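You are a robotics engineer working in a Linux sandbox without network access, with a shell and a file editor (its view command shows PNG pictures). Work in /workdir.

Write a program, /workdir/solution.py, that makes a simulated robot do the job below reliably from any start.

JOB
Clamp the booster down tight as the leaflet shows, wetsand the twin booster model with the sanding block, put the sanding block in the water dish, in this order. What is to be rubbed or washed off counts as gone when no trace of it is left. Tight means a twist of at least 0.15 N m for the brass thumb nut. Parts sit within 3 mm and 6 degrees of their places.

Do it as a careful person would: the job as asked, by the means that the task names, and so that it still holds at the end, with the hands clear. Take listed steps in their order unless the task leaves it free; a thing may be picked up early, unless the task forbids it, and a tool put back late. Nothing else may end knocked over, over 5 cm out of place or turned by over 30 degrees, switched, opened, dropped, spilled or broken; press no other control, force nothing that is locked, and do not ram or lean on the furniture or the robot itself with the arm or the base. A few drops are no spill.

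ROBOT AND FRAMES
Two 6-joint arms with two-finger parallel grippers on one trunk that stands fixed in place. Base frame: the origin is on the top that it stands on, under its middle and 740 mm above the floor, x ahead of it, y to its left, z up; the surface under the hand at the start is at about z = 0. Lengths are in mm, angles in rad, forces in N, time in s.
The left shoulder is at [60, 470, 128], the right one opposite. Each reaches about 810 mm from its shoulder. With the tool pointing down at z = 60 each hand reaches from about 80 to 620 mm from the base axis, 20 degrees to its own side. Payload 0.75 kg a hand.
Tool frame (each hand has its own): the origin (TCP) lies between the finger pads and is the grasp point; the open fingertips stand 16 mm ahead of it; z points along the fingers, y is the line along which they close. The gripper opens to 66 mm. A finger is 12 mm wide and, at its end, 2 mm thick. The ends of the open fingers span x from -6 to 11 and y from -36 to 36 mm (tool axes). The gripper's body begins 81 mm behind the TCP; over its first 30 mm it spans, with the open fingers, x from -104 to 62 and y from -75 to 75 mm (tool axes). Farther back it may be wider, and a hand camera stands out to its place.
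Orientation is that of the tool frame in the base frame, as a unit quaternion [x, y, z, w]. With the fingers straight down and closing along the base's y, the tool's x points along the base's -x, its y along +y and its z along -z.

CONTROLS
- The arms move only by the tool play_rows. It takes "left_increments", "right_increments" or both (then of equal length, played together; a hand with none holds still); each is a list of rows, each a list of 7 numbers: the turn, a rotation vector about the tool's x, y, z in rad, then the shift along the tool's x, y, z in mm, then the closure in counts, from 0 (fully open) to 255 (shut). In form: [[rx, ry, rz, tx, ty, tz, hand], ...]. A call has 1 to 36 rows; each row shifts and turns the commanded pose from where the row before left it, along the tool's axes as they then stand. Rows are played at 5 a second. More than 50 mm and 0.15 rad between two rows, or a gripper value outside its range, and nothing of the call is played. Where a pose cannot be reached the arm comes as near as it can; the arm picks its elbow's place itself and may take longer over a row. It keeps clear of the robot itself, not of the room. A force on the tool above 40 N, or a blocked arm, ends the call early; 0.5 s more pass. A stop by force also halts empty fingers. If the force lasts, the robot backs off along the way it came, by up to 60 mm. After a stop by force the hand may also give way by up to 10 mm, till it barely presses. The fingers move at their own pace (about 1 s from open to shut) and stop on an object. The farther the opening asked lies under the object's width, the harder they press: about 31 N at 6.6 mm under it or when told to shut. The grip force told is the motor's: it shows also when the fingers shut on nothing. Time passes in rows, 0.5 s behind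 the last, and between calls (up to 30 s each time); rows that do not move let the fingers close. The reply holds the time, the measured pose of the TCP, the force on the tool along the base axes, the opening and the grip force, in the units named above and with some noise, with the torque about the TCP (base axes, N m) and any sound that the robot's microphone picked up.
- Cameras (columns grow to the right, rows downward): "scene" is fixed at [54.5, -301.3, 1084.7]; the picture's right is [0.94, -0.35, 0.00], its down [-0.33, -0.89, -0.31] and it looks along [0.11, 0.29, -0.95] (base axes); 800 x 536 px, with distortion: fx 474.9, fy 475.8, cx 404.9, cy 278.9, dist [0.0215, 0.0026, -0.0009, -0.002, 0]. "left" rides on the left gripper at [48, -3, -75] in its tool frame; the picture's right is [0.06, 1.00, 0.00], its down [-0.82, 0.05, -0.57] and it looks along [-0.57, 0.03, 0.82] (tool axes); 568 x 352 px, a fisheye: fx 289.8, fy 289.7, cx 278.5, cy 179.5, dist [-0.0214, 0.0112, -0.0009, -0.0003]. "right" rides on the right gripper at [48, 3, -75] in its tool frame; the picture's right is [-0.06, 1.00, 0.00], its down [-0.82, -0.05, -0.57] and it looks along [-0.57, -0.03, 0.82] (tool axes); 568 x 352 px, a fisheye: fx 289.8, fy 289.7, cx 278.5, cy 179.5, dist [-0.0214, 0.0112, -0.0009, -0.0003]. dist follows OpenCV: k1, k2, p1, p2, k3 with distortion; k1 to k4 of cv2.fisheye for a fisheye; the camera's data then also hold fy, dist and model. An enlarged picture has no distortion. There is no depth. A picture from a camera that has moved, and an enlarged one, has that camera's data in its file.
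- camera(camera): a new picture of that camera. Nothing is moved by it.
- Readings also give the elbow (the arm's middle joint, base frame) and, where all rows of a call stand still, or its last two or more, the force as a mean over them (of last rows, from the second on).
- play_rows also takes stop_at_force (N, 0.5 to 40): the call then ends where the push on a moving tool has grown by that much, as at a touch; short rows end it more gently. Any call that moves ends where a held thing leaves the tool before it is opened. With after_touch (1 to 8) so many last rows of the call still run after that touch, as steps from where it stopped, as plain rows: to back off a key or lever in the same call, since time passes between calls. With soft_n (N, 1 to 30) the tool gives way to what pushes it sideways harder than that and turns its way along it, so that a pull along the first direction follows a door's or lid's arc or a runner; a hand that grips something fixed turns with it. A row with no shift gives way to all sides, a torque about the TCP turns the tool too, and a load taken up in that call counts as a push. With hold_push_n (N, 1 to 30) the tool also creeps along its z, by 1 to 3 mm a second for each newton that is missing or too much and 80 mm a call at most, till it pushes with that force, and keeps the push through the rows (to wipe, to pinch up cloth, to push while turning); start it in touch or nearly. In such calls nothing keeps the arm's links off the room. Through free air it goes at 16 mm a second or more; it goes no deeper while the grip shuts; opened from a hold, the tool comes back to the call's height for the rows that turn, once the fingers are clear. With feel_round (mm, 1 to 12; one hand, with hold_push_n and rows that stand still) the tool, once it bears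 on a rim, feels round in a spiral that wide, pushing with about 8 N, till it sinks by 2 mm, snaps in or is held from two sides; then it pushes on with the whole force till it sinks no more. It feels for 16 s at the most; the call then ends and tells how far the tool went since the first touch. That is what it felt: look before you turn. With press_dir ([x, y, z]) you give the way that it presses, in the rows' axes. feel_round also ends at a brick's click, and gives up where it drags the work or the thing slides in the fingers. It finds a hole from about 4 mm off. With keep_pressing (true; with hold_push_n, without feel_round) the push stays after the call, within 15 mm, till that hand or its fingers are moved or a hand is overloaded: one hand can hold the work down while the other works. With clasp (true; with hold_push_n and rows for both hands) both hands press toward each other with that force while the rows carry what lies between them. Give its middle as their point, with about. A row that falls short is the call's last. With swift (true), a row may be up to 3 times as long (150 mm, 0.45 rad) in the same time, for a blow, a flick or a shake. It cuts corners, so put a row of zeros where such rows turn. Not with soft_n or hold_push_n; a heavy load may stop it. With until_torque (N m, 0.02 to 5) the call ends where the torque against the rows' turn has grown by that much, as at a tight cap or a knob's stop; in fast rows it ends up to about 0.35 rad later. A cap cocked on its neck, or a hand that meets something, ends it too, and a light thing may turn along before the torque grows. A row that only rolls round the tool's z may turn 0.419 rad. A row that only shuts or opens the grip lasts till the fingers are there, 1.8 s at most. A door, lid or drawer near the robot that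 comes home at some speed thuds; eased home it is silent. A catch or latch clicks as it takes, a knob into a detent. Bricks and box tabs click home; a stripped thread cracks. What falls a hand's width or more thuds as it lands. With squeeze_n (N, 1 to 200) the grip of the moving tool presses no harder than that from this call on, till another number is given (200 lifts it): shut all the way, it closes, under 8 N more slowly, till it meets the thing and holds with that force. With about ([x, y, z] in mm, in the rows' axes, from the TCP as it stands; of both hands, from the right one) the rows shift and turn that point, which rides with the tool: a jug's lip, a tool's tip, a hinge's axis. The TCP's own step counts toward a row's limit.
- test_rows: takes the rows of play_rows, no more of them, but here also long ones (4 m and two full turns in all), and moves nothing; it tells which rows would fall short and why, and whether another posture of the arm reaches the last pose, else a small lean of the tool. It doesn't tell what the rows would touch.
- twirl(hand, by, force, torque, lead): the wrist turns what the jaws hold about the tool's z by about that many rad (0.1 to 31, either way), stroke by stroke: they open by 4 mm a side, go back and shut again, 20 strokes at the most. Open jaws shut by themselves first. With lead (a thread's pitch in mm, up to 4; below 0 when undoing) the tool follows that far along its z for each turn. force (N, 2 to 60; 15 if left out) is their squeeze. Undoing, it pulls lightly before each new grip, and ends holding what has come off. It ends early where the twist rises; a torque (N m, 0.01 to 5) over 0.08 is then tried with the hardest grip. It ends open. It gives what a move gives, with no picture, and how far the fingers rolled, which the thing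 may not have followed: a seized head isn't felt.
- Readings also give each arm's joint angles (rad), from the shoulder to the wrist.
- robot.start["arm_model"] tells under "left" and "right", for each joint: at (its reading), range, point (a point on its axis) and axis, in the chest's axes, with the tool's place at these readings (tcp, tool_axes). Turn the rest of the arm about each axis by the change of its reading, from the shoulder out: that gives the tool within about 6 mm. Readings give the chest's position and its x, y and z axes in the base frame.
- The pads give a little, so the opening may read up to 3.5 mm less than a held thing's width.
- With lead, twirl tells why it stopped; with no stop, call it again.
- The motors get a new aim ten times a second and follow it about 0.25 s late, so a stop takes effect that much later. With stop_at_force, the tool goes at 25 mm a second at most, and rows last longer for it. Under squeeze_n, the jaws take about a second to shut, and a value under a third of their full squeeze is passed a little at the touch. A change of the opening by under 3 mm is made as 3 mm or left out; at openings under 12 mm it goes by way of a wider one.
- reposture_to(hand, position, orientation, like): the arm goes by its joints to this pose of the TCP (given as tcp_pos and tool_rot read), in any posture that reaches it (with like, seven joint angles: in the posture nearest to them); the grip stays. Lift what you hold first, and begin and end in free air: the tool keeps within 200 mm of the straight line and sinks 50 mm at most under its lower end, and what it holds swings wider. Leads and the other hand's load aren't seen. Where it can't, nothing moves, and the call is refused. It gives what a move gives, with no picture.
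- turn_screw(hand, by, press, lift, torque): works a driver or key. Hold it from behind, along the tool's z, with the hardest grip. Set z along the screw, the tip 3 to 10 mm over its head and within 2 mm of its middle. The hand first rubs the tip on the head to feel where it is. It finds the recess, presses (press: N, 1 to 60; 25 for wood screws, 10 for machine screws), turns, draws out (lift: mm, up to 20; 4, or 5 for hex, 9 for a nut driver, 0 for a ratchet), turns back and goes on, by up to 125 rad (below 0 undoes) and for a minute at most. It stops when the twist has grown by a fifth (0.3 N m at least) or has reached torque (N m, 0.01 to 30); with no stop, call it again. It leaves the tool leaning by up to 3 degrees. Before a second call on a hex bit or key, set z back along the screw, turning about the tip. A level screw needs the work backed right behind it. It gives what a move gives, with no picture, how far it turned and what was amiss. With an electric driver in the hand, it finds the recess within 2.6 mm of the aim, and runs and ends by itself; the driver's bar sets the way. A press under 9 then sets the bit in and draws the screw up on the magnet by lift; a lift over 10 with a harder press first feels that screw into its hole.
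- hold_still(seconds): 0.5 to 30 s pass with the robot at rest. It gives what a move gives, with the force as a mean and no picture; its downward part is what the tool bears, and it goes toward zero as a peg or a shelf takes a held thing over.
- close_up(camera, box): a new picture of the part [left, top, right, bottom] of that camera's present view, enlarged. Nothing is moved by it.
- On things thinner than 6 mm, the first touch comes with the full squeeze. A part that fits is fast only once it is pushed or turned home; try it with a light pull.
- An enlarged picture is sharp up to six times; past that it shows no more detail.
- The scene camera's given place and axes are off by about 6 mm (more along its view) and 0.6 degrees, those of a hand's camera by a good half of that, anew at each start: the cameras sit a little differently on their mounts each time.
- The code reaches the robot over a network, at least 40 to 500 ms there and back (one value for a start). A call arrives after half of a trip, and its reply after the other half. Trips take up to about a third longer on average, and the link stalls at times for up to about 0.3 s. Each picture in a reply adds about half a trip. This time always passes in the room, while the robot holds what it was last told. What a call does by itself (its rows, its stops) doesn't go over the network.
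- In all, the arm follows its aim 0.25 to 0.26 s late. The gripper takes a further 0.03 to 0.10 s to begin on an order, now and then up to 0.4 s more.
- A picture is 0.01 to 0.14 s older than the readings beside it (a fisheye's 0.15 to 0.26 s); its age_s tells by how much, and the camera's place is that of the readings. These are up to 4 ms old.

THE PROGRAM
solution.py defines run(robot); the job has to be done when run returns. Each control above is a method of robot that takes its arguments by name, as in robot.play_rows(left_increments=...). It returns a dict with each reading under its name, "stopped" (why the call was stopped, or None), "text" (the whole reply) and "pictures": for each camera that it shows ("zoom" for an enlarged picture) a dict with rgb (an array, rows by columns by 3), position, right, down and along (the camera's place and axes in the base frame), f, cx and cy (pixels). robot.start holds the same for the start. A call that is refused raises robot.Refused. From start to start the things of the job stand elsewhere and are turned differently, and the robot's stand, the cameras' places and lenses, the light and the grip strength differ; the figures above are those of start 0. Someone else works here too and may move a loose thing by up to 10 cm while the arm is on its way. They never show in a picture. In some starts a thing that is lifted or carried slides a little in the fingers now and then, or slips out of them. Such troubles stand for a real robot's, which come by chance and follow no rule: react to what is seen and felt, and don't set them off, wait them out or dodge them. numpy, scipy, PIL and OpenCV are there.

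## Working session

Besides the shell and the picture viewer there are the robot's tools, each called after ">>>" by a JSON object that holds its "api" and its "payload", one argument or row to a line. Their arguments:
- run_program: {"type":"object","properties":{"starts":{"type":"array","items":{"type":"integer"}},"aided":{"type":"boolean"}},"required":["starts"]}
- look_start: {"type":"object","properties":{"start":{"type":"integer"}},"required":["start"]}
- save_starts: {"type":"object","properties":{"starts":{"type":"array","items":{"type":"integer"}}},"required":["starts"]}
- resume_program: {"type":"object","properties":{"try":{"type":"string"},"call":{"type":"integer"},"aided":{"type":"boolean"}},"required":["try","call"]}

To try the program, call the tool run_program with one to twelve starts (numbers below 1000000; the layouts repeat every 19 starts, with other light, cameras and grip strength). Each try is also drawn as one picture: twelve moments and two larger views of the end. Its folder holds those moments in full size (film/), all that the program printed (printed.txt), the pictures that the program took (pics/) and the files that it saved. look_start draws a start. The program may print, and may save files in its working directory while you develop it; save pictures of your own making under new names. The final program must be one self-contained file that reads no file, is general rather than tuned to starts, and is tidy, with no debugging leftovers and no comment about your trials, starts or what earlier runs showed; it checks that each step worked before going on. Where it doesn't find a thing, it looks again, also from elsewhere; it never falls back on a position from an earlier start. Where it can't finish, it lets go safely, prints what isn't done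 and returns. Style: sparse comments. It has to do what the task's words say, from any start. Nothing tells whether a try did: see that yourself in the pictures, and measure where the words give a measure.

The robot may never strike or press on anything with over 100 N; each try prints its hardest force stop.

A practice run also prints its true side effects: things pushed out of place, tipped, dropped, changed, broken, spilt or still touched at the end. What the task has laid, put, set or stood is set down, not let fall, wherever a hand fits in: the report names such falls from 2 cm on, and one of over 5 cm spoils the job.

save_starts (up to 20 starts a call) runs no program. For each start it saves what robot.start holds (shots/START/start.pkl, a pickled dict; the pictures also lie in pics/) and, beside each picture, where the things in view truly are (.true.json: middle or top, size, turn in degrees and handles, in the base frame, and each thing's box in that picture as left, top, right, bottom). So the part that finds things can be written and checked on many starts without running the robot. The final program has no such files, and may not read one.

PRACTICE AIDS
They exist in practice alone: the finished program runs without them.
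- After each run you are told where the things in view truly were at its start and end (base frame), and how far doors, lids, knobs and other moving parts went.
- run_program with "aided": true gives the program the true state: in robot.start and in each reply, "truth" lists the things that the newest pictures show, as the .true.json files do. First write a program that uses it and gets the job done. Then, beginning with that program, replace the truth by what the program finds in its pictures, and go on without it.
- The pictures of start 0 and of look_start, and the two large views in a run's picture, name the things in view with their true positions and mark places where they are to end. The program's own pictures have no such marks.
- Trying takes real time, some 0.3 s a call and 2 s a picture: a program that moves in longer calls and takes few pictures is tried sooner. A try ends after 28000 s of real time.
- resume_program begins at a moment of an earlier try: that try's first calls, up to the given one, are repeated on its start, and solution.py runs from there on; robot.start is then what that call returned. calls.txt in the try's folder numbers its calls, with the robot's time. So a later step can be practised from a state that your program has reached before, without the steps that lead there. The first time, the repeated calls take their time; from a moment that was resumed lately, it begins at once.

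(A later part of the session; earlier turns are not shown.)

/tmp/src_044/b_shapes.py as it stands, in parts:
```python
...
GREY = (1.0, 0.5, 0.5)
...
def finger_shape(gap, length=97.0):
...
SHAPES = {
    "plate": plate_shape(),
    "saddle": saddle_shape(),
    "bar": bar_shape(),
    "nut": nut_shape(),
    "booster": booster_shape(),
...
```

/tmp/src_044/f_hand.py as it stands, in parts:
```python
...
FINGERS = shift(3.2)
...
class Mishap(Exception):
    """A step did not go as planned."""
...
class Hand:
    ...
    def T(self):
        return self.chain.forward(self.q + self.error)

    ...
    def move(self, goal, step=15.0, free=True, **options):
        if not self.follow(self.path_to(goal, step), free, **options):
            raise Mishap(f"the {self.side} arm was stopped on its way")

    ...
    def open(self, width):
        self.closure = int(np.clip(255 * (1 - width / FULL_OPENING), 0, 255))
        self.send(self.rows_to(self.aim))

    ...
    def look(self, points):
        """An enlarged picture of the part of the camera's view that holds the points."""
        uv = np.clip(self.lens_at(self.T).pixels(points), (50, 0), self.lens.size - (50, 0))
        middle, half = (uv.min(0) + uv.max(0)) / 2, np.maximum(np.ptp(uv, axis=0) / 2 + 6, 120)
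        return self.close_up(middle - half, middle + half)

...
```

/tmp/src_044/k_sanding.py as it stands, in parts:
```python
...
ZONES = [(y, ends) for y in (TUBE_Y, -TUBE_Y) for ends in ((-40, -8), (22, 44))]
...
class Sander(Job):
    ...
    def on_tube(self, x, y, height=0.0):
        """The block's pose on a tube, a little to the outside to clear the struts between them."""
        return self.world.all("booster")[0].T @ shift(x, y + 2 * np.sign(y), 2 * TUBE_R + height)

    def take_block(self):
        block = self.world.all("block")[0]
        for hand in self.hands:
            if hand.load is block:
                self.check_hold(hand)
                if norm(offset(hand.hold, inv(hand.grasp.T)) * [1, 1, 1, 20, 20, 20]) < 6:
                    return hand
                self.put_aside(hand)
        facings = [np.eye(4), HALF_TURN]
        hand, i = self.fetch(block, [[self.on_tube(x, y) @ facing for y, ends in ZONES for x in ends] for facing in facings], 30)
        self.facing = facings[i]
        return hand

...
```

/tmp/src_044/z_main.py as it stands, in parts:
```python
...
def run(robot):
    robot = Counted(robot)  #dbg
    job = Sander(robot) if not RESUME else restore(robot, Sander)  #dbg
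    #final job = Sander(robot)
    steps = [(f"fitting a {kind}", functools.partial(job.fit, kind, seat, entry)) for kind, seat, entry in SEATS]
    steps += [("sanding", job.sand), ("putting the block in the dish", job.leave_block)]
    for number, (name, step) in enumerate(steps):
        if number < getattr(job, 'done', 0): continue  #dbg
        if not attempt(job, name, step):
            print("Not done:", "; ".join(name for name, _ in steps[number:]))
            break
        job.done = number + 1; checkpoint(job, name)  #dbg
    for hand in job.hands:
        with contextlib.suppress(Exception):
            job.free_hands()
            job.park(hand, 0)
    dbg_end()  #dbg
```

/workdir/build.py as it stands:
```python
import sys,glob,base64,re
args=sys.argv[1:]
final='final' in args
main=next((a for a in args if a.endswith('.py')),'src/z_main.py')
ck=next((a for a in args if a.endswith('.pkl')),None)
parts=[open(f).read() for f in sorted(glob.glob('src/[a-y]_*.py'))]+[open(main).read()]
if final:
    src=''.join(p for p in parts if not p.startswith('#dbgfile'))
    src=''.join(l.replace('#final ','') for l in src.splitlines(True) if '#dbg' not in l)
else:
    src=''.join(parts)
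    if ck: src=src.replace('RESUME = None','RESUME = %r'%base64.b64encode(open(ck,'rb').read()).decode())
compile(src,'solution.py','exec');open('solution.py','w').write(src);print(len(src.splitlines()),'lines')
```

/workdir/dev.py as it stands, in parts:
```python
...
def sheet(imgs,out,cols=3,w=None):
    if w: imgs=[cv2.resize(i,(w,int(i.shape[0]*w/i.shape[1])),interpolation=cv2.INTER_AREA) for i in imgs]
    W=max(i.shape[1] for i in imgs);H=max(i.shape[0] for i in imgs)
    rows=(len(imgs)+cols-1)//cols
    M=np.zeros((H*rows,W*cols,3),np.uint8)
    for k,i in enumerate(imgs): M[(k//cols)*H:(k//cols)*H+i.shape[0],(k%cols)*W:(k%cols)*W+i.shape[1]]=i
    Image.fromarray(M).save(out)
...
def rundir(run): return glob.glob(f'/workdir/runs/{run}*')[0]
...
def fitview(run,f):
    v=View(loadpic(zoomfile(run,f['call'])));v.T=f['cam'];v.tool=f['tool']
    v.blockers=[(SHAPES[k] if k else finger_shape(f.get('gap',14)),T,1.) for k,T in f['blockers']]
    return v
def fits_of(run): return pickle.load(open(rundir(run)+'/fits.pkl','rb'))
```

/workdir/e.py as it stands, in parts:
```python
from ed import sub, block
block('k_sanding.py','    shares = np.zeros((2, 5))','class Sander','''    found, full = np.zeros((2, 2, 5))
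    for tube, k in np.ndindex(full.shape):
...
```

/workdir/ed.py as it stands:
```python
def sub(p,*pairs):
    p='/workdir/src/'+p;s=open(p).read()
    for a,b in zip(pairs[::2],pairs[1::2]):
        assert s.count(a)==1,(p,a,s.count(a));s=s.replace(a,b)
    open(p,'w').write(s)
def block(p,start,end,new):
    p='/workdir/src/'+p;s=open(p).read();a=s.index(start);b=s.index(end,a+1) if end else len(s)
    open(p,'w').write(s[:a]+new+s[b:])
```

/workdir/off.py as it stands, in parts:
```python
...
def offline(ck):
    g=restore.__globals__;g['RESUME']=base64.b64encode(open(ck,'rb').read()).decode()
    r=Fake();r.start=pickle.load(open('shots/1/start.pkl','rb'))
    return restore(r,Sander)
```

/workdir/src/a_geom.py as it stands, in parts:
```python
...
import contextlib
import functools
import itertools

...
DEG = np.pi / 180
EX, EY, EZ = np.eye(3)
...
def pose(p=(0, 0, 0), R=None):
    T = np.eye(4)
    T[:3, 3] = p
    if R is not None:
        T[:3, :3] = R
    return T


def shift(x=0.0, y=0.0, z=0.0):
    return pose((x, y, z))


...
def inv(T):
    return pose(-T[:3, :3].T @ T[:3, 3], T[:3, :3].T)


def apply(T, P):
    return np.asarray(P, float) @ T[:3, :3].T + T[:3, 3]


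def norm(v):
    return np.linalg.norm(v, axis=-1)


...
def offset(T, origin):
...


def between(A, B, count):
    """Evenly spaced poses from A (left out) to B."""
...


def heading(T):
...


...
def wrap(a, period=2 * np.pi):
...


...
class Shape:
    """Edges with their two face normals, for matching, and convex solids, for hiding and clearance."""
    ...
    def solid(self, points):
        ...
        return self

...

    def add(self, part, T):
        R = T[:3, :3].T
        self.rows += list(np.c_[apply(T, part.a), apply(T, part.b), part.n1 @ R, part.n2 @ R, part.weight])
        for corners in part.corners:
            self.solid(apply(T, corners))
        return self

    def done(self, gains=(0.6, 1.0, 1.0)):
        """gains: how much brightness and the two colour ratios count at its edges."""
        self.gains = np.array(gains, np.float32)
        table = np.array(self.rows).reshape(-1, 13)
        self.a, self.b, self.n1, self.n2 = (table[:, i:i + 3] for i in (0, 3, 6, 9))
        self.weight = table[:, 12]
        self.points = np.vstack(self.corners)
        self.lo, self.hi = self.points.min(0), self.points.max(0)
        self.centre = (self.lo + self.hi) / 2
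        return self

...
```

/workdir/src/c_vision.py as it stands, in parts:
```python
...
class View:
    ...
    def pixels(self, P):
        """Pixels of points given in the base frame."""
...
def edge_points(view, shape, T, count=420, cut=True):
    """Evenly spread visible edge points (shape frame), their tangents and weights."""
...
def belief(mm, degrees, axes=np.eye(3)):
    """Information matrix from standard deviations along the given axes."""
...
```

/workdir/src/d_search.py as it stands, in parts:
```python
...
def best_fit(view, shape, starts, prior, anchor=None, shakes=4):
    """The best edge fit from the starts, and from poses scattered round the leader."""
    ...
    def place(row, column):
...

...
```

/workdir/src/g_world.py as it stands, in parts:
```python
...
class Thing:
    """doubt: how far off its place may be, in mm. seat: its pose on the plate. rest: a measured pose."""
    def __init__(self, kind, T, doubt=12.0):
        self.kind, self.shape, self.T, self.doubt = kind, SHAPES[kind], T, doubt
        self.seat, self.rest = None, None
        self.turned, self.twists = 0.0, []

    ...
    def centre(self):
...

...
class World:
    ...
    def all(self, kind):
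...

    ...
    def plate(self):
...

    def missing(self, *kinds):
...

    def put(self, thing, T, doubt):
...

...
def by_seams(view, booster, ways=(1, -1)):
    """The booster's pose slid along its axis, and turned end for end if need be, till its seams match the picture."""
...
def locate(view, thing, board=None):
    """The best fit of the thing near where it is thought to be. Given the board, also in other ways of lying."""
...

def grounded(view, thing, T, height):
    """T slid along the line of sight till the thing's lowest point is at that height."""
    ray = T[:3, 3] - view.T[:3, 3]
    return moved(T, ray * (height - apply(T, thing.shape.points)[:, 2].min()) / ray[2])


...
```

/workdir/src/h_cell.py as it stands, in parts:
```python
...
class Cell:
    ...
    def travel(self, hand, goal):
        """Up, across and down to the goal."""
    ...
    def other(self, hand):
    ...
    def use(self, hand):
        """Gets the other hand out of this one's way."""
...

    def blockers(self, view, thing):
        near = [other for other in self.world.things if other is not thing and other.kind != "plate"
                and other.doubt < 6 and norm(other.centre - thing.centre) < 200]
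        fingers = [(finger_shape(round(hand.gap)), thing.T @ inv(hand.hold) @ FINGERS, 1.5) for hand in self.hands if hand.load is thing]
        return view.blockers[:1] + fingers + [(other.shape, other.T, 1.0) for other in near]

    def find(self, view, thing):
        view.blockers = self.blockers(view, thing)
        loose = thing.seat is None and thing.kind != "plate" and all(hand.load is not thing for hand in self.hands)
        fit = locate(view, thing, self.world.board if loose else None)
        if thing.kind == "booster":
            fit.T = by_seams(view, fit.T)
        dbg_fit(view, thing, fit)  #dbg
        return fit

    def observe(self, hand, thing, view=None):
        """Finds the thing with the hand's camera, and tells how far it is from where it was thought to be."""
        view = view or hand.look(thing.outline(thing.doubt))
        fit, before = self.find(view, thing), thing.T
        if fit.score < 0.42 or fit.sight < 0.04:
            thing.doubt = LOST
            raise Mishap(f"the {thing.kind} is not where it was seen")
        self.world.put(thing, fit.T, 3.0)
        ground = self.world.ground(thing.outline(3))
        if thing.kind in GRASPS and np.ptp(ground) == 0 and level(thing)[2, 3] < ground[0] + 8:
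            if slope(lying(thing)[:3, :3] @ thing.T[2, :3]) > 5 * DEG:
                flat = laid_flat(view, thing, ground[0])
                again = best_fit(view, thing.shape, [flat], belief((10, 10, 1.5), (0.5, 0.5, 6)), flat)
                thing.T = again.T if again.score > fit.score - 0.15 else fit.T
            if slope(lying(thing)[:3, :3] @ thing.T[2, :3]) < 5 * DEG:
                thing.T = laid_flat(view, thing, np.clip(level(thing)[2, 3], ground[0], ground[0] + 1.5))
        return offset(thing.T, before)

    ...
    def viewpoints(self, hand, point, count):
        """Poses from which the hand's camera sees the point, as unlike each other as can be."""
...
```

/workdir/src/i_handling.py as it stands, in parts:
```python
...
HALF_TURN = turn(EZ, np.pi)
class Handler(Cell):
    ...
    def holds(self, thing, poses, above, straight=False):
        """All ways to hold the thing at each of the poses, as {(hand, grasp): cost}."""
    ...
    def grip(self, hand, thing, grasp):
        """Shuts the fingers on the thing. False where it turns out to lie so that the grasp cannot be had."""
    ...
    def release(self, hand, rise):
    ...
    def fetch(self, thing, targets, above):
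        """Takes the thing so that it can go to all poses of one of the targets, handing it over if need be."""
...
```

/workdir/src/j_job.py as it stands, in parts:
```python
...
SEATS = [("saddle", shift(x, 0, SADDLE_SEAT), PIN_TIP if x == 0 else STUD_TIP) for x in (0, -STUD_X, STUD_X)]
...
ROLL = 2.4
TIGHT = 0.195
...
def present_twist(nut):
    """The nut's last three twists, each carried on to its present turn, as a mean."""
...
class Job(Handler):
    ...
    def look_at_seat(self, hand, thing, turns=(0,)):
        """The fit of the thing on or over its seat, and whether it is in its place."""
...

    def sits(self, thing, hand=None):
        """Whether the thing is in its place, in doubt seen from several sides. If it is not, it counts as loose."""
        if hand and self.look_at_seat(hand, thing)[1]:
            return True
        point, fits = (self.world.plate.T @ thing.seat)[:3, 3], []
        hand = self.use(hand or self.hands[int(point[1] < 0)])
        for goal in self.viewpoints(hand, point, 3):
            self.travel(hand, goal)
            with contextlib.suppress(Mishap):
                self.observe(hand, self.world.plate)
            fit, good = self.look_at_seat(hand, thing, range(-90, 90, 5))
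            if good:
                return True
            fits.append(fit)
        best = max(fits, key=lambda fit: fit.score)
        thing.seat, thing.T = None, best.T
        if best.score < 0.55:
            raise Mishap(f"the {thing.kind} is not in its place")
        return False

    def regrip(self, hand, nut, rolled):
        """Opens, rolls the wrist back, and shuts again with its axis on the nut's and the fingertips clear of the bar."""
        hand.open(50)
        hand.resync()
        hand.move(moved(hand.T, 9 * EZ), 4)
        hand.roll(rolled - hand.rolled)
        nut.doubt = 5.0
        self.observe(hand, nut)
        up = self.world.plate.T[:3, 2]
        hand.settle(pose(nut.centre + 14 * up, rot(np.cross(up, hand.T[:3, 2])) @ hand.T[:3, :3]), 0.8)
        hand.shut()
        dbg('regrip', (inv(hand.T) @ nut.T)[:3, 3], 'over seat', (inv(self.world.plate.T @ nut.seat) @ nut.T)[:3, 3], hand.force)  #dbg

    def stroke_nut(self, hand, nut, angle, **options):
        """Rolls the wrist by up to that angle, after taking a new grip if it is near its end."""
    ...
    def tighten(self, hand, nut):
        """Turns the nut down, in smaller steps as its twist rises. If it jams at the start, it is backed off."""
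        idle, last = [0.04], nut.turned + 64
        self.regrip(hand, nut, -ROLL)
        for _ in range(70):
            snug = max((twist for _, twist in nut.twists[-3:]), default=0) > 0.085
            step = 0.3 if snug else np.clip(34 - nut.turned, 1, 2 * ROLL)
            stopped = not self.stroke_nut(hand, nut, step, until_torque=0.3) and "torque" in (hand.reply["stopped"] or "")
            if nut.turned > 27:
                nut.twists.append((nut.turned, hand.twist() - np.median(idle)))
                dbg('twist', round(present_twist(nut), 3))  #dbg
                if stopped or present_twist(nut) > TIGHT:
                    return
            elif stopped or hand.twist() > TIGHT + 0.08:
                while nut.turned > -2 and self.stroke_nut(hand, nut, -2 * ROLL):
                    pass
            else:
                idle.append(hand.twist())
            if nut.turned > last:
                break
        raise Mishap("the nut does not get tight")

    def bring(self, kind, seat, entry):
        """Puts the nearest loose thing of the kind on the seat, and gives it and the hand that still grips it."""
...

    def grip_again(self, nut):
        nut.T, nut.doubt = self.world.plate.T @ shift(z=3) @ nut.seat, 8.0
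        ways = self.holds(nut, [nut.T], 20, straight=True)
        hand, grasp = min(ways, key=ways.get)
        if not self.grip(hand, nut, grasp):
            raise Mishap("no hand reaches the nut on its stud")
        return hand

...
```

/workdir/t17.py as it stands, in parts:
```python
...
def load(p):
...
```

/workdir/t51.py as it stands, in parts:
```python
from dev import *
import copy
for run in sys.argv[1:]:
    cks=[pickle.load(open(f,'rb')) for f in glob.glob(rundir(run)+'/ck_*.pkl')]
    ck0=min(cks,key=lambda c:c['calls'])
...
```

```bash
cd /workdir && python - <<'EOF'
from ed import sub, block
block('a_geom.py','    def add(self','    def done(','''    def add(self, part, T, edges=True):
        R = T[:3, :3].T
        if edges:
            self.rows += list(np.c_[apply(T, part.a), apply(T, part.b), part.n1 @ R, part.n2 @ R, part.weight])
        for corners in part.corners:
            self.solid(apply(T, corners))
        return self

''')
sub('g_world.py','''def grounded(view''','''def locate_loaded(view, plate, parts):
    """The saddles and bars on the plate tell its place along its length, its own edges tell the rest."""
    def with_edges_of(kinds):
        shape = Shape().add(plate.shape, np.eye(4))
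        for part in parts:
            shape.add(part.shape, part.seat, part.kind in kinds)
        return shape.done(GREY)

    whole = copy.copy(plate)
    whole.shape = with_edges_of(["saddle", "bar"])
    rough = locate(view, whole)
    fine = best_fit(view, with_edges_of([]), [rough.T], belief((2, 2, 1.5), (0.25, 0.25, 2)))
    return max(rough, fine, key=lambda fit: fit.score)


def grounded(view''')
sub('a_geom.py','import functools\n','import copy\nimport functools\n')
block('h_cell.py','    def blockers(self','        if thing.kind == "booster":\n            fit.T = by_seams(view, fit.T)\n','''    def held(self, thing):
        return any(hand.load is thing for hand in self.hands)

    def blockers(self, view, thing, skip=()):
        near = [other for other in self.world.things if other not in (thing, *skip) and other.kind != "plate"
                and other.doubt < 6 and norm(other.centre - thing.centre) < 200]
        fingers = [(finger_shape(round(hand.gap)), thing.T @ inv(hand.hold) @ FINGERS, 1.5) for hand in self.hands if hand.load is thing]
        return view.blockers[:1] + fingers + [(other.shape, other.T, 1.0) for other in near]

    def find(self, view, thing):
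        parts = [part for part in self.world.things if thing.kind == "plate" and part.seat is not None and not self.held(part)]
        view.blockers = self.blockers(view, thing, parts)
        loose = thing.seat is None and thing.kind != "plate" and not self.held(thing)
        fit = locate_loaded(view, thing, parts) if parts else locate(view, thing, self.world.board if loose else None)
''')
EOF
cat > t53.py <<'EOF'
from dev import *
for run in sys.argv[1:]:
    cks=[pickle.load(open(f,'rb')) for f in glob.glob(rundir(run)+'/ck_*.pkl')]
    rest=[t for t in min(cks,key=lambda c:c['calls'])['things'] if t['kind']=='plate'][0]['rest']
    print(run)
    for f in fits_of(run):
        done=[c for c in cks if c['calls']<=f['call']]
        if f['kind']!='plate' or not done: continue
        ck=max(done,key=lambda c:c['calls']);parts=[]
        for t in ck['things']:
            if t['seat'] is not None: p=Thing(t['kind'],t['T']);p.seat=t['seat'];parts.append(p)
        if not parts: continue
        v=fitview(run,f);th=Thing('plate',f['guess'],3 if norm(offset(f['T'],f['guess'])[1:3]*0+(inv(f['guess'])@f['T'])[1,3])<12 else 35);th.rest=rest
        v.blockers=[b for b,(k,T) in zip(v.blockers,f['blockers']) if not any(k==p.kind and norm(offset(inv(f['guess'])@T,p.seat)[:3])<3 for p in parts)]
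        b=locate_loaded(v,th,parts)
        d=lambda T:(inv(f['guess'])@T@shift(z=60))[:3,3]-[0,0,60]
        diff=d(b.T)-d(f['T'])
        print(' %d/%d %.2f>%.2f/%.2f'%(f['call'],len(parts),f['score'],b.score,b.sight),'[%.1f %.1f %.1f]'%tuple(diff),end=';')
    print()
EOF
python t53.py 044_start305 044_start311 044_start319 044_start312 044_start315 044_start316 044_start318 044_start306
```

```text
044_start305
 213/1 0.84>0.85/0.24 [0.0 0.2 -0.1]; 215/1 0.80>0.81/0.23 [0.0 0.2 -0.0]; 276/2 0.67>0.70/0.15 [0.1 0.2 -0.2]; 278/2 0.84>0.86/0.19 [-0.2 0.1 -0.1]; 327/3 0.80>0.82/0.55 [-0.2 -0.2 1.3]; 380/4 0.67>0.60/0.11 [0.2 0.2 0.2]; 382/4 0.63>0.57/0.14 [-0.0 0.1 0.2]; 441/5 0.78>0.77/0.17 [-0.0 0.0 0.8]; 443/5 0.86>0.85/0.19 [-0.2 -0.0 -0.5]; 507/6 0.87>0.79/0.20 [-0.1 0.3 -0.1]; 509/6 0.84>0.78/0.20 [-0.1 0.2 -0.5]; 581/7 0.82>0.79/0.19 [-0.0 0.2 0.1]; 583/7 0.86>0.83/0.17 [-0.2 0.1 -0.6]; 671/8 0.82>0.81/0.19 [-0.7 -0.1 -0.1]; 726/8 0.90>0.89/0.15 [-1.5 0.2 0.1]; 783/8 0.93>0.91/0.15 [2.9 0.2 -0.1]; 834/8 0.86>0.86/0.12 [-1.5 0.1 -0.0];
044_start311
 133/1 0.58>0.66/0.15 [1.6 -0.5 -0.3]; 135/1 0.68>0.69/0.18 [0.8 0.6 1.3]; 169/2 0.78>0.75/0.24 [0.0 -0.3 0.2]; 171/2 0.79>0.77/0.26 [0.1 -0.2 0.3]; 187/3 0.83>0.81/0.50 [0.0 -0.0 0.0]; 215/3 0.80>0.79/0.47 [0.0 0.0 0.1]; 271/4 0.74>0.65/0.11 [0.9 1.3 5.2]; 273/4 0.69>0.69/0.15 [0.6 -0.2 0.0]; 309/5 0.69>0.70/0.13 [-0.0 -0.1 0.2]; 311/5 0.73>0.72/0.11 [0.0 -0.1 -0.1]; 347/6 0.68>0.68/0.19 [-0.0 -0.1 0.9]; 349/6 0.71>0.70/0.18 [-0.1 -0.1 0.8]; 458/7 0.74>0.70/0.19 [-0.1 0.1 -0.8]; 460/7 0.80>0.78/0.18 [-0.1 0.1 -0.5]; 550/8 0.71>0.72/0.16 [-2.8 -0.5 0.3]; 603/8 0.73>0.74/0.15 [-0.7 -0.3 0.1]; 684/8 0.90>0.91/0.13 [-2.0 -0.2 -0.1]; 733/8 0.93>0.93/0.12 [-2.0 0.0 -0.0];
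044_start319
 264/1 0.73>0.72/0.26 [0.3 0.3 0.1]; 266/1 0.70>0.71/0.23 [0.3 0.3 0.1]; 302/2 0.73>0.77/0.22 [0.1 -0.1 0.2]; 304/2 0.74>0.76/0.22 [0.1 -0.1 0.1]; 321/3 0.66>0.66/0.56 [0.1 -0.0 0.1]; 410/4 0.73>0.72/0.26 [0.2 -0.1 -0.1]; 412/4 0.71>0.70/0.24 [0.2 0.0 0.4]; 445/5 0.73>0.72/0.24 [-0.0 0.1 0.0]; 447/5 0.75>0.72/0.23 [-0.0 0.1 0.1]; 498/6 0.71>0.68/0.23 [-0.1 0.5 0.2]; 500/6 0.72>0.67/0.22 [0.0 0.2 -0.2]; 574/7 0.89>0.82/0.22 [-0.3 0.4 2.1]; 576/7 0.85>0.80/0.22 [-0.3 0.2 -0.1]; 668/8 0.66>0.72/0.14 [0.4 -0.3 -0.0]; 742/8 0.77>0.78/0.16 [-1.0 0.0 0.0]; 805/8 0.88>0.89/0.16 [-1.1 0.1 -0.1]; 855/8 0.89>0.88/0.14 [-0.5 0.5 0.2];
044_start312
 177/1 0.86>0.86/0.16 [0.1 -0.2 0.3]; 179/1 0.88>0.86/0.19 [0.0 0.0 -0.0]; 237/2 0.84>0.82/0.25 [0.0 -0.1 -0.1]; 239/2 0.79>0.78/0.28 [-0.0 -0.0 -0.3]; 286/3 0.83>0.82/0.47 [-0.0 -0.0 0.0]; 348/4 0.52>0.45/0.16 [0.7 0.5 3.8]; 350/4 0.55>0.48/0.11 [0.7 1.2 3.5]; 384/5 0.82>0.79/0.14 [-1.1 0.1 1.5]; 386/5 0.82>0.78/0.14 [0.5 0.0 0.8]; 419/6 0.88>0.77/0.20 [0.0 -0.0 0.4]; 421/6 0.81>0.74/0.25 [-0.1 0.1 0.1]; 491/7 0.78>0.78/0.19 [-0.8 -0.0 -1.8]; 493/7 0.80>0.81/0.17 [-0.6 -0.3 -2.0]; 582/8 0.89>0.87/0.12 [-0.1 0.3 0.3]; 636/8 0.84>0.84/0.14 [0.7 -0.1 -0.0]; 700/8 0.82>0.82/0.13 [-0.2 -0.3 0.2]; 748/8 0.76>0.75/0.14 [-1.8 0.3 -0.1];
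044_start315
 197/1 0.75>0.74/0.19 [0.2 0.2 0.3]; 199/1 0.69>0.70/0.20 [0.2 0.4 0.4]; 230/2 0.70>0.73/0.25 [0.1 0.1 -0.2]; 232/2 0.70>0.73/0.26 [0.2 0.1 -0.3]; 246/3 0.73>0.72/0.50 [0.3 -0.2 0.0]; 304/3 0.66>0.69/0.74 [-0.2 0.2 0.4]; 309/3 0.79>0.77/0.49 [-0.2 -0.1 0.0]; 392/4 0.80>0.79/0.21 [0.2 -0.0 -1.2]; 394/4 0.77>0.78/0.21 [0.6 -0.5 -4.0]; 427/5 0.67>0.66/0.22 [-0.1 -0.0 0.6]; 429/5 0.71>0.66/0.20 [-0.2 -0.1 0.5]; 463/6 0.78>0.74/0.21 [0.1 0.0 -0.1]; 465/6 0.77>0.72/0.21 [0.2 0.0 0.6]; 536/7 0.84>0.75/0.19 [-0.1 0.1 -0.8]; 538/7 0.80>0.76/0.18 [-0.2 -0.1 -0.1]; 593/7 0.75>0.76/0.36 [-0.5 0.4 0.4]; 597/7 0.86>0.83/0.30 [0.0 -0.1 0.1]; 649/8 0.79>0.81/0.18 [4.5 -0.2 0.2]; 701/8 0.76>0.76/0.15 [2.7 -0.4 0.2]; 761/8 0.89>0.88/0.15 [-1.3 -0.1 0.0]; 815/8 0.91>0.93/0.12 [3.7 -0.1 -0.0];
044_start316
 140/1 0.77>0.76/0.21 [-0.0 -0.2 0.3]; 142/1 0.77>0.77/0.21 [-0.0 -0.2 0.2]; 178/2 0.74>0.74/0.26 [-0.1 -0.5 0.3]; 180/2 0.73>0.72/0.26 [-0.0 0.1 0.0]; 196/3 0.76>0.75/0.51 [-0.1 -0.0 -0.0]; 292/4 0.80>0.79/0.17 [0.2 -0.0 -0.6]; 294/4 0.74>0.71/0.17 [0.0 -0.1 -0.7]; 327/5 0.72>0.70/0.14 [-0.1 0.1 0.5]; 329/5 0.73>0.72/0.16 [-0.3 0.2 0.6]; 363/6 0.73>0.70/0.15 [-0.1 0.1 -1.0]; 365/6 0.73>0.71/0.15 [-0.1 0.1 -0.4]; 441/7 0.83>0.78/0.20 [-0.0 -0.2 -0.5]; 443/7 0.82>0.79/0.20 [-0.0 -0.2 -0.5]; 529/8 0.96>0.95/0.13 [1.1 -0.2 0.1]; 584/8 0.83>0.82/0.19 [0.3 -0.0 0.0]; 667/8 0.82>0.83/0.15 [3.8 -0.2 -0.1]; 722/8 0.75>0.77/0.13 [4.0 0.3 0.1];
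044_start318
 133/1 0.44>0.55/0.29 [-0.1 0.1 0.3]; 135/1 0.53>0.61/0.30 [0.0 0.2 -0.2]; 165/2 0.53>0.57/0.18 [0.0 0.2 1.0]; 167/2 0.57>0.60/0.20 [0.0 0.2 1.2]; 183/3 0.74>0.73/0.54 [-0.3 -0.0 0.2]; 244/4 0.36>0.39/0.17 [-0.2 0.4 0.2]; 267/4 0.81>0.82/0.56 [0.0 0.2 0.2]; 286/4 0.73>0.71/0.27 [-0.0 -0.1 1.4]; 288/4 0.74>0.70/0.22 [-0.2 0.4 -2.4]; 317/5 0.44>0.47/0.11 [0.1 -0.1 0.2]; 319/5 0.49>0.46/0.20 [-0.5 -2.3 3.9]; 360/6 0.78>0.75/0.21 [0.6 -0.8 3.5]; 362/6 0.87>0.78/0.20 [0.7 -0.8 3.5]; 413/6 0.68>0.79/0.42 [-0.9 -0.1 -1.8]; 417/6 0.85>0.80/0.31 [-0.2 -0.2 0.3]; 466/7 0.78>0.83/0.21 [-1.4 0.0 -3.3]; 468/7 0.86>0.79/0.22 [-0.6 0.6 2.1]; 535/7 0.75>0.87/0.35 [-13.0 -1.2 -3.3]; 539/7 0.74>0.78/0.33 [-0.4 -0.4 0.6]; 543/7 0.77>0.76/0.35 [-0.1 0.1 -0.2]; 600/8 0.84>0.79/0.18 [-10.7 0.0 -0.1]; 655/8 0.84>0.86/0.16 [-5.9 -0.0 -0.0]; 715/8 0.86>0.83/0.17 [-1.7 0.5 0.4]; 767/8 0.92>0.95/0.13 [-5.7 -0.0 -0.0];
044_start306
 234/1 0.60>0.64/0.20 [-0.1 -0.1 0.6]; 236/1 0.64>0.67/0.22 [-0.1 -0.0 1.1]; 266/2 0.69>0.70/0.24 [0.1 0.1 0.6]; 268/2 0.73>0.72/0.25 [-0.0 0.0 -0.1]; 281/3 0.67>0.67/0.48 [0.0 -0.1 0.0]; 333/4 0.83>0.83/0.13 [0.1 -0.4 -0.1]; 335/4 0.84>0.83/0.13 [0.1 -0.2 -0.1]; 439/5 0.79>0.75/0.19 [-0.1 -0.2 -0.2]; 441/5 0.80>0.79/0.20 [-0.2 0.2 0.8]; 501/6 0.74>0.67/0.21 [-0.0 -0.0 0.3]; 503/6 0.70>0.67/0.20 [0.0 -0.1 0.7]; 604/7 0.56>0.55/0.31 [-0.0 -0.1 0.1]; 606/7 0.56>0.55/0.30 [-0.0 -0.0 -0.0]; 638/7 0.27>0.54/0.39 [-10.7 4.4 -3.1]; 642/7 0.59>0.64/0.31 [-39.6 -44.6 -2.4]; 646/7 0.21>0.19/0.36 [5.9 -0.2 -0.2]; 663/7 0.23>0.41/0.41 [26.3 68.4 -2.1]; 667/7 0.48>0.39/0.37 [0.2 38.3 0.7]; 671/7 0.44>0.45/0.34 [0.2 0.2 0.7]; 752/8 0.53>0.57/0.09 [-22.0 -0.2 0.2]; 905/8 0.57>0.53/0.36 [-4.3 0.3 0.8]; 1039/8 0.57>0.56/0.36 [-4.4 0.4 0.8]; 1172/8 0.58>0.55/0.36 [-4.2 0.2 0.6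];
```

```bash
cd /workdir && cat > t52.py <<'EOF'
from dev import *
ims=[]
for a in sys.argv[1:]:
    run,call,doubt=a.split(':');call=int(call)
    cks=[pickle.load(open(f,'rb')) for f in glob.glob(rundir(run)+'/ck_*.pkl')]
    rest=[t for t in min(cks,key=lambda c:c['calls'])['things'] if t['kind']=='plate'][0]['rest']
    f=[f for f in fits_of(run) if f['kind']=='plate' and f['call']==call][0]
    ck=max([c for c in cks if c['calls']<=call],key=lambda c:c['calls']);parts=[]
    for t in ck['things']:
        if t['seat'] is not None: p=Thing(t['kind'],t['T']);p.seat=t['seat'];parts.append(p)
    v=fitview(run,f);th=Thing('plate',f['guess'],int(doubt));th.rest=rest
    v.blockers=[b for b,(k,T) in zip(v.blockers,f['blockers']) if not any(k==p.kind and norm(offset(inv(f['guess'])@T,p.seat)[:3])<3 for p in parts)]
    b=locate_loaded(v,th,parts);print(a,b.score,(inv(f['guess'])@b.T)[:3,3])
    s=Shape().add(SHAPES['plate'],np.eye(4))
    for p in parts: s.add(p.shape,p.seat,p.kind in('saddle','bar'))
    im=cv2.resize(v.rgb,None,fx=1.4,fy=1.4,interpolation=cv2.INTER_CUBIC)
    P,t,w=edge_points(v,s.done(),b.T,2500)
    for u in v.pixels(apply(b.T,P)): cv2.circle(im,tuple(np.round((u+.5)*1.4-.5).astype(int)),1,(255,0,0),-1)
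    ims.append(im)
sheet(ims,"v/m.png",2,750)
EOF
python t52.py 044_start312:348:3 044_start318:244:3 044_start318:319:3 044_start306:667:110
```

```text
044_start312:348:3 0.4474983919888702 [0.1 1.  3.6]
044_start318:244:3 0.39287528649968123 [ 0.2 -0.7  1.6]
044_start318:319:3 0.4633875925195008 [ 0.1 -0.7  0.7]
044_start306:667:110 0.6601005805650167 [-37.1 -47.7  -2.1]
```

View /workdir/v/m.png

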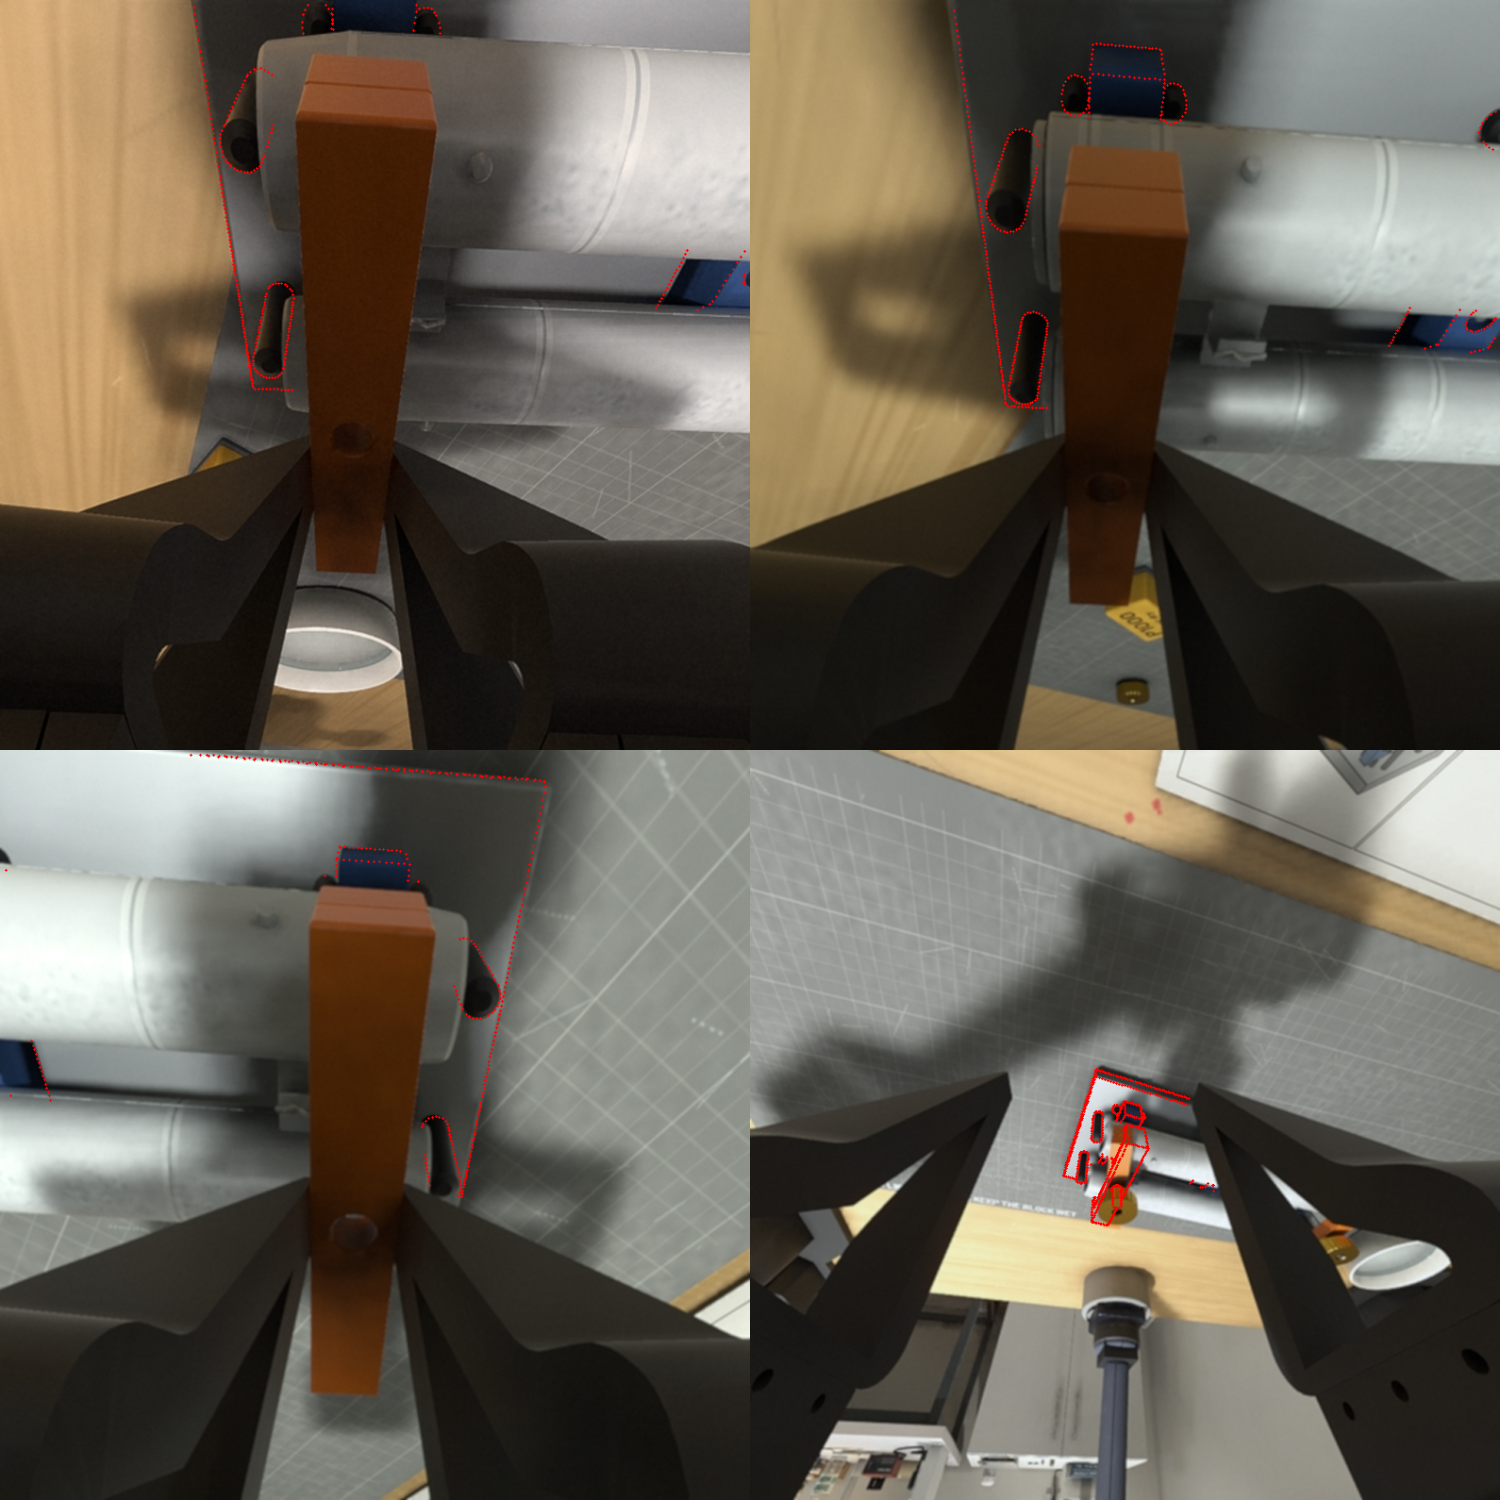

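```bash
cd /workdir && python - <<'EOF'
from ed import sub, block
sub('h_cell.py','''        if fit.score < 0.42 or fit.sight < 0.04:''','''        unmoved = thing.kind == "plate" and norm(offset(fit.T, before)[:2]) < 3
        if fit.score < (0.33 if unmoved else 0.42) or fit.sight < 0.04:''')
sub('j_job.py','''        nut.doubt = 5.0
        self.observe(hand, nut)
''','''        nut.doubt = 5.0
        with contextlib.suppress(Mishap):
            self.observe(hand, nut)
''')
block('j_job.py','    def sits(self','    def regrip(','''    def inspect(self, thing, hand=None):
        """The same, and in doubt seen from several sides."""
        looks = [self.look_at_seat(hand, thing)] if hand else []
        point = (self.world.plate.T @ thing.seat)[:3, 3]
        hand = hand or self.hands[int(point[1] < 0)]
        for goal in self.viewpoints(hand, point, 3):
            if looks and looks[-1][1]:
                break
            self.travel(self.use(hand), goal)
            with contextlib.suppress(Mishap):
                self.observe(hand, self.world.plate)
            looks.append(self.look_at_seat(hand, thing, range(-90, 90, 5)))
        return max(looks, key=lambda look: look[0].score + look[1])

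    def sits(self, thing, hand=None):
        """Whether the thing is in its place. If it is not, it counts as loose."""
        fit, good = self.inspect(thing, hand)
        if not good:
            thing.seat, thing.T = None, fit.T
            if fit.score < 0.55:
                raise Mishap(f"the {thing.kind} is not in its place")
        return good

''')
block('j_job.py','    def grip_again(',None,'''    def grip_seated(self, thing, poses):
        ways = self.holds(thing, poses, 20, straight=True)
        hand, grasp = min(ways, key=ways.get, default=(None, None))
        if not hand or not self.grip(hand, thing, grasp):
            raise Mishap(f"no hand reaches the {thing.kind} on its stud")
        return hand

    def grip_again(self, nut):
        nut.T, nut.doubt = self.world.plate.T @ shift(z=3) @ nut.seat, 8.0
        return self.grip_seated(nut, [nut.T])

    def straighten(self, bar, T, nut):
        """Slackens the nut, and turns the bar under it from the pose T back to its seat."""
        hand, slack, nut.twists = self.grip_again(nut), nut.turned - 14, []
        self.regrip(hand, nut, ROLL)
        while nut.turned > slack and self.stroke_nut(hand, nut, -2 * ROLL):
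            pass
        self.release(hand, 45)
        bar.T, home = T, self.world.plate.T @ bar.seat
        hand = self.grip_seated(bar, [T, home])
        for step in between(bar.T, pose(bar.T[:3, 3], home[:3, :3]), 6):
            hand.move(step @ inv(hand.hold), 5)
        self.release(hand, 45)

    def on_seat(self, kind, seat):
        """What an earlier step or attempt has brought to that place."""
        return next((t for t in self.world.all(kind) if t.seat is not None and norm(offset(t.seat, seat)[:2]) < 1), None)

    def fit(self, kind, seat, entry):
        thing = self.on_seat(kind, seat)
        if thing and self.sits(thing):
            return
        for _ in range(3):
            thing, hand = self.bring(kind, seat, entry)
            self.release(hand, 45)
            if self.sits(thing, hand):
                return
        raise Mishap(f"the {kind} does not stay in its place")

    def fasten(self, kind, seat, entry):
        """Screws a nut tight, and sees that the bar under it has not turned along."""
        nut, bar = self.on_seat(kind, seat), self.on_seat("bar", seat)
        if nut and (nut.turned > 4 or self.sits(nut)):
            hand = self.grip_again(nut)
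        else:
            nut, hand = self.bring(kind, seat, entry)
            hand.load = None
        self.tighten(hand, nut)
        self.release(hand, 45)
        self.world.plate.doubt = 10.0
        with contextlib.suppress(Mishap):
            self.observe(hand, self.world.plate)
        fit, good = self.inspect(bar, hand)
        if not good and fit.score > 0.55 and abs(wrap(heading(inv(self.world.plate.T) @ fit.T), np.pi)) > 5 * DEG:
            self.straighten(bar, fit.T, nut)
            raise Mishap("the bar has turned along with the nut")
''')
sub('z_main.py','functools.partial(job.fit, kind, seat, entry))','functools.partial(job.fasten if kind == "nut" else job.fit, kind, seat, entry))\n            ')
sub('k_sanding.py','''        facings = [np.eye(4), HALF_TURN]
        hand, i = self.fetch(block, [[self.on_tube(x, y) @ facing for y, ends in ZONES for x in ends] for facing in facings], 30)
''','''        facings, poses = [np.eye(4), HALF_TURN], [self.on_tube(x, y) for y, ends in ZONES for x in ends]
        poses.append(pose(self.world.all("dish")[0].T[:3, 3] + 45 * EZ, poses[0][:3, :3]))
        hand, i = self.fetch(block, [[T @ facing for T in poses] for facing in facings], 30)
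''',"> 0.35\n","> 0.45\n")
EOF
cat > t54.py <<'EOF'
from off import *
seen={}
for d in sorted(glob.glob('runs/04[0-4]_*'))[::-1]:
    n=int(d.split('start')[1])%19
    cks=sorted(glob.glob(d+'/ck_*.pkl'),key=lambda p:int(p.split('_')[-1][:-4]))
    if not cks or seen.get(n,0)>=1: continue
    try: job=offline(cks[0])
    except Exception as e: continue
    if job.world.missing(): continue
    seen[n]=seen.get(n,0)+1
    w=job.world
    for kind,seat,_ in SEATS:
        t=[t for t in w.all(kind) if t.seat is None][0];t.seat=seat
    w.put(w.plate,w.plate.T,3)
    block=w.all('block')[0]
    poses=[job.on_tube(x,y) for y,ends in ZONES for x in ends]
    dp=pose(w.all('dish')[0].T[:3,3]+45*EZ,poses[0][:3,:3])
    out=[]
    for P in (poses,poses+[dp]):
        ends=[job.holds(block,[T@f for T in P],30) for f in (np.eye(4),HALF_TURN)]
        out.append({h.side[0]:(sum(k[0] is h for e in ends for k in e),round(min([c for e in ends for k,c in e.items() if k[0] is h],default=99),1)) for h in job.hands})
    starts=job.holds(block,[block.T],20)
    direct=min([(starts[k]+c,k[0].side,k[1].pitch) for e in ends for k,c in e.items() if k in starts],default=None)
    print(n,d[5:],'plate',w.plate.centre[:2].round(),round(heading(w.plate.T)/DEG),'dish',dp[:2,3].round(),out,direct)
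EOF
python t54.py 2>&1 | sed 's/np.float64//g'
```

```text
15 044_start319 plate [298. -74.] 90 dish [ 167. -299.] [{'l': (4, (4.4)), 'r': (20, 0.0)}, {'l': (0, 99), 'r': (14, 0.0)}] (0.0, 'right', 0)
14 044_start318 plate [270. -62.] 31 dish [ 214. -329.] [{'l': (0, 99), 'r': (22, 0.0)}, {'l': (0, 99), 'r': (20, 0.0)}] (0.0, 'right', 0)
13 044_start317 plate [306.   1.] 91 dish [ 234. -261.] [{'l': (12, (1.1)), 'r': (12, (1.5))}, {'l': (0, 99), 'r': (12, (1.5))}] ((2.359428580742864), 'right', 10)
12 044_start316 plate [ 272. -122.] 168 dish [ 257. -368.] [{'l': (0, 99), 'r': (28, 0.0)}, {'l': (0, 99), 'r': (28, 0.0)}] (0.0, 'right', 0)
Traceback (most recent call last):
  File "/workdir/t54.py", line 13, in <module>
    t=[t for t in w.all(kind) if t.seat is None][0];t.seat=seat
      ~~~~~~~~~~~~~~~~~~~~~~~~~~~~~~~~~~~~~~~~~~^^^
IndexError: list index out of range
```

```bash
cd /workdir && sed -i 's/^    for kind,seat,_ in SEATS:/    for t in w.things: t.seat=None\n    for kind,seat,_ in SEATS:/; s/04\[0-4\]_/0[34]*_/' t54.py && python t54.py 2>&1 | sed 's/np.float64//g'
```

```text
15 044_start319 plate [298. -74.] 90 dish [ 167. -299.] [{'l': (4, (4.4)), 'r': (20, 0.0)}, {'l': (0, 99), 'r': (14, 0.0)}] (0.0, 'right', 0)
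14 044_start318 plate [270. -62.] 31 dish [ 214. -329.] [{'l': (0, 99), 'r': (22, 0.0)}, {'l': (0, 99), 'r': (20, 0.0)}] (0.0, 'right', 0)
13 044_start317 plate [306.   1.] 91 dish [ 234. -261.] [{'l': (12, (1.1)), 'r': (12, (1.5))}, {'l': (0, 99), 'r': (12, (1.5))}] ((2.359428580742864), 'right', 10)
12 044_start316 plate [ 272. -122.] 168 dish [ 257. -368.] [{'l': (0, 99), 'r': (28, 0.0)}, {'l': (0, 99), 'r': (28, 0.0)}] (0.0, 'right', 0)
11 044_start315 plate [ 311. -127.] 91 dish [ 102. -239.] [{'l': (0, 99), 'r': (24, 0.0)}, {'l': (0, 99), 'r': (20, 0.0)}] (0.0, 'right', 0)
10 044_start314 plate [277. -71.] 29 dish [ 268. -345.] [{'l': (0, 99), 'r': (24, 0.0)}, {'l': (0, 99), 'r': (14, 0.0)}] (0.0, 'right', 0)
8 044_start312 plate [311. -87.] 21 dish [ 302. -370.] [{'l': (0, 99), 'r': (24, 0.0)}, {'l': (0, 99), 'r': (12, 0.0)}] (0.0, 'right', 0)
7 044_start311 plate [ 310. -148.] 91 dish [ 159. -293.] [{'l': (0, 99), 'r': (28, 0.0)}, {'l': (0, 99), 'r': (22, 0.0)}] (0.0, 'right', 0)
4 044_start308 plate [250. -15.] 23 dish [ 213. -318.] [{'l': (22, (0.5)), 'r': (12, (0.1))}, {'l': (0, 99), 'r': (12, (0.2))}] ((0.1563412655117986), 'right', 0)
3 044_start307 plate [ 313. -122.] 8 dish [ 282. -410.] [{'l': (0, 99), 'r': (28, 0.0)}, {'l': (0, 99), 'r': (18, 0.0)}] (0.0, 'right', 0)
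2 044_start306 plate [265.  -1.] 90 dish [ 199. -303.] [{'l': (16, 0.8), 'r': (16, 0.8)}, {'l': (0, 99), 'r': (16, 0.8)}] (1.6666666666666667, 'right', -10)
1 044_start305 plate [ 275. -152.] 1 dish [ 259. -377.] [{'l': (0, 99), 'r': (28, 0.0)}, {'l': (0, 99), 'r': (26, 0.0)}] (0.0, 'right', 0)
18 043_start132 plate [312. -53.] 90 dish [  86. -164.] [{'l': (8, (3.5)), 'r': (18, 0.0)}, {'l': (2, (4.1)), 'r': (10, 0.0)}] (0.0, 'right', 0)
17 043_start131 plate [323. -47.] 91 dish [ 178. -252.] [{'l': (8, (3.4)), 'r': (16, (0.3))}, {'l': (0, 99), 'r': (16, (0.3))}] ((0.3335620494329854), 'right', 0)
16 043_start130 plate [282. -72.] 167 dish [ 271. -362.] [{'l': (4, (5.9)), 'r': (28, 0.0)}, {'l': (0, 99), 'r': (28, 0.0)}] (1.6666666666666667, 'right', 10)
9 043_start123 plate [319. -87.] 151 dish [ 257. -362.] [{'l': (4, (5.8)), 'r': (28, 0.0)}, {'l': (0, 99), 'r': (28, 0.0)}] (0.0, 'right', 0)
5 043_start119 plate [294. -65.] 89 dish [ 126. -277.] [{'l': (8, (3.8)), 'r': (20, 0.0)}, {'l': (0, 99), 'r': (16, 0.0)}] (0.0, 'right', 0)
0 043_start114 plate [ 327. -138.] -1 dish [ 283. -386.] [{'l': (0, 99), 'r': (28, 0.0)}, {'l': (0, 99), 'r': (28, 0.0)}] ((0.2654771682618784), 'right', 0)
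6 041_start120 plate [ 283. -227.] 9 dish [ 277. -464.] [{'l': (0, 99), 'r': (28, 0.0)}, {'l': (0, 99), 'r': (20, 0.0)}] (0.0, 'right', 0)
```

```bash
cd /workdir && python build.py && python -m pyflakes solution.py; cp -r src /tmp/src_045; cat src/z_main.py | sed -n 25,36p
```

```text
2205 lines
    robot = Counted(robot)  #dbg
    job = Sander(robot) if not RESUME else restore(robot, Sander)  #dbg
    #final job = Sander(robot)
    steps = [(f"fitting a {kind}", functools.partial(job.fasten if kind == "nut" else job.fit, kind, seat, entry))
             for kind, seat, entry in SEATS]
    steps += [("sanding", job.sand), ("putting the block in the dish", job.leave_block)]
    for number, (name, step) in enumerate(steps):
        if number < getattr(job, 'done', 0): continue  #dbg
        if not attempt(job, name, step):
            print("Not done:", "; ".join(name for name, _ in steps[number:]))
            break
        job.done = number + 1; checkpoint(job, name)  #dbg
python3.13: No module named pyflakes
```

```bash
cd /workdir && python - <<'EOF'
from ed import sub, block
block('j_job.py','''        nut, bar = self.on_seat(kind, seat)''','''        fit, good = self.inspect(bar, hand)''','''        nut, bar, hand = self.on_seat(kind, seat), self.on_seat("bar", seat), None
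        if not (nut and nut.tight):
            if nut and (nut.turned > 4 or self.sits(nut)):
                hand = self.grip_again(nut)
            else:
                nut, hand = self.bring(kind, seat, entry)
                nut.T, hand.load = hand.T @ hand.hold, None
            self.tighten(hand, nut)
            self.release(hand, 45)
            self.world.plate.doubt = 10.0
            self.observe(hand, self.world.plate)
''')
sub('j_job.py','''                if stopped or present_twist(nut) > TIGHT:
                    return
''','''                nut.tight = stopped or present_twist(nut) > TIGHT
                if nut.tight:
                    return
''','''        hand, slack, nut.twists = self.grip_again(nut), nut.turned - 14, []
''','''        hand, slack = self.grip_again(nut), nut.turned - 14
        nut.twists, nut.tight = [], False
''')
sub('g_world.py','self.turned, self.twists = 0.0, []','self.turned, self.twists, self.tight = 0.0, [], False')
EOF
python build.py && python -c "import ast;ast.parse(open('solution.py').read())" && rm -rf /tmp/src_045 && cp -r src /tmp/src_045
```

```text
2207 lines
```

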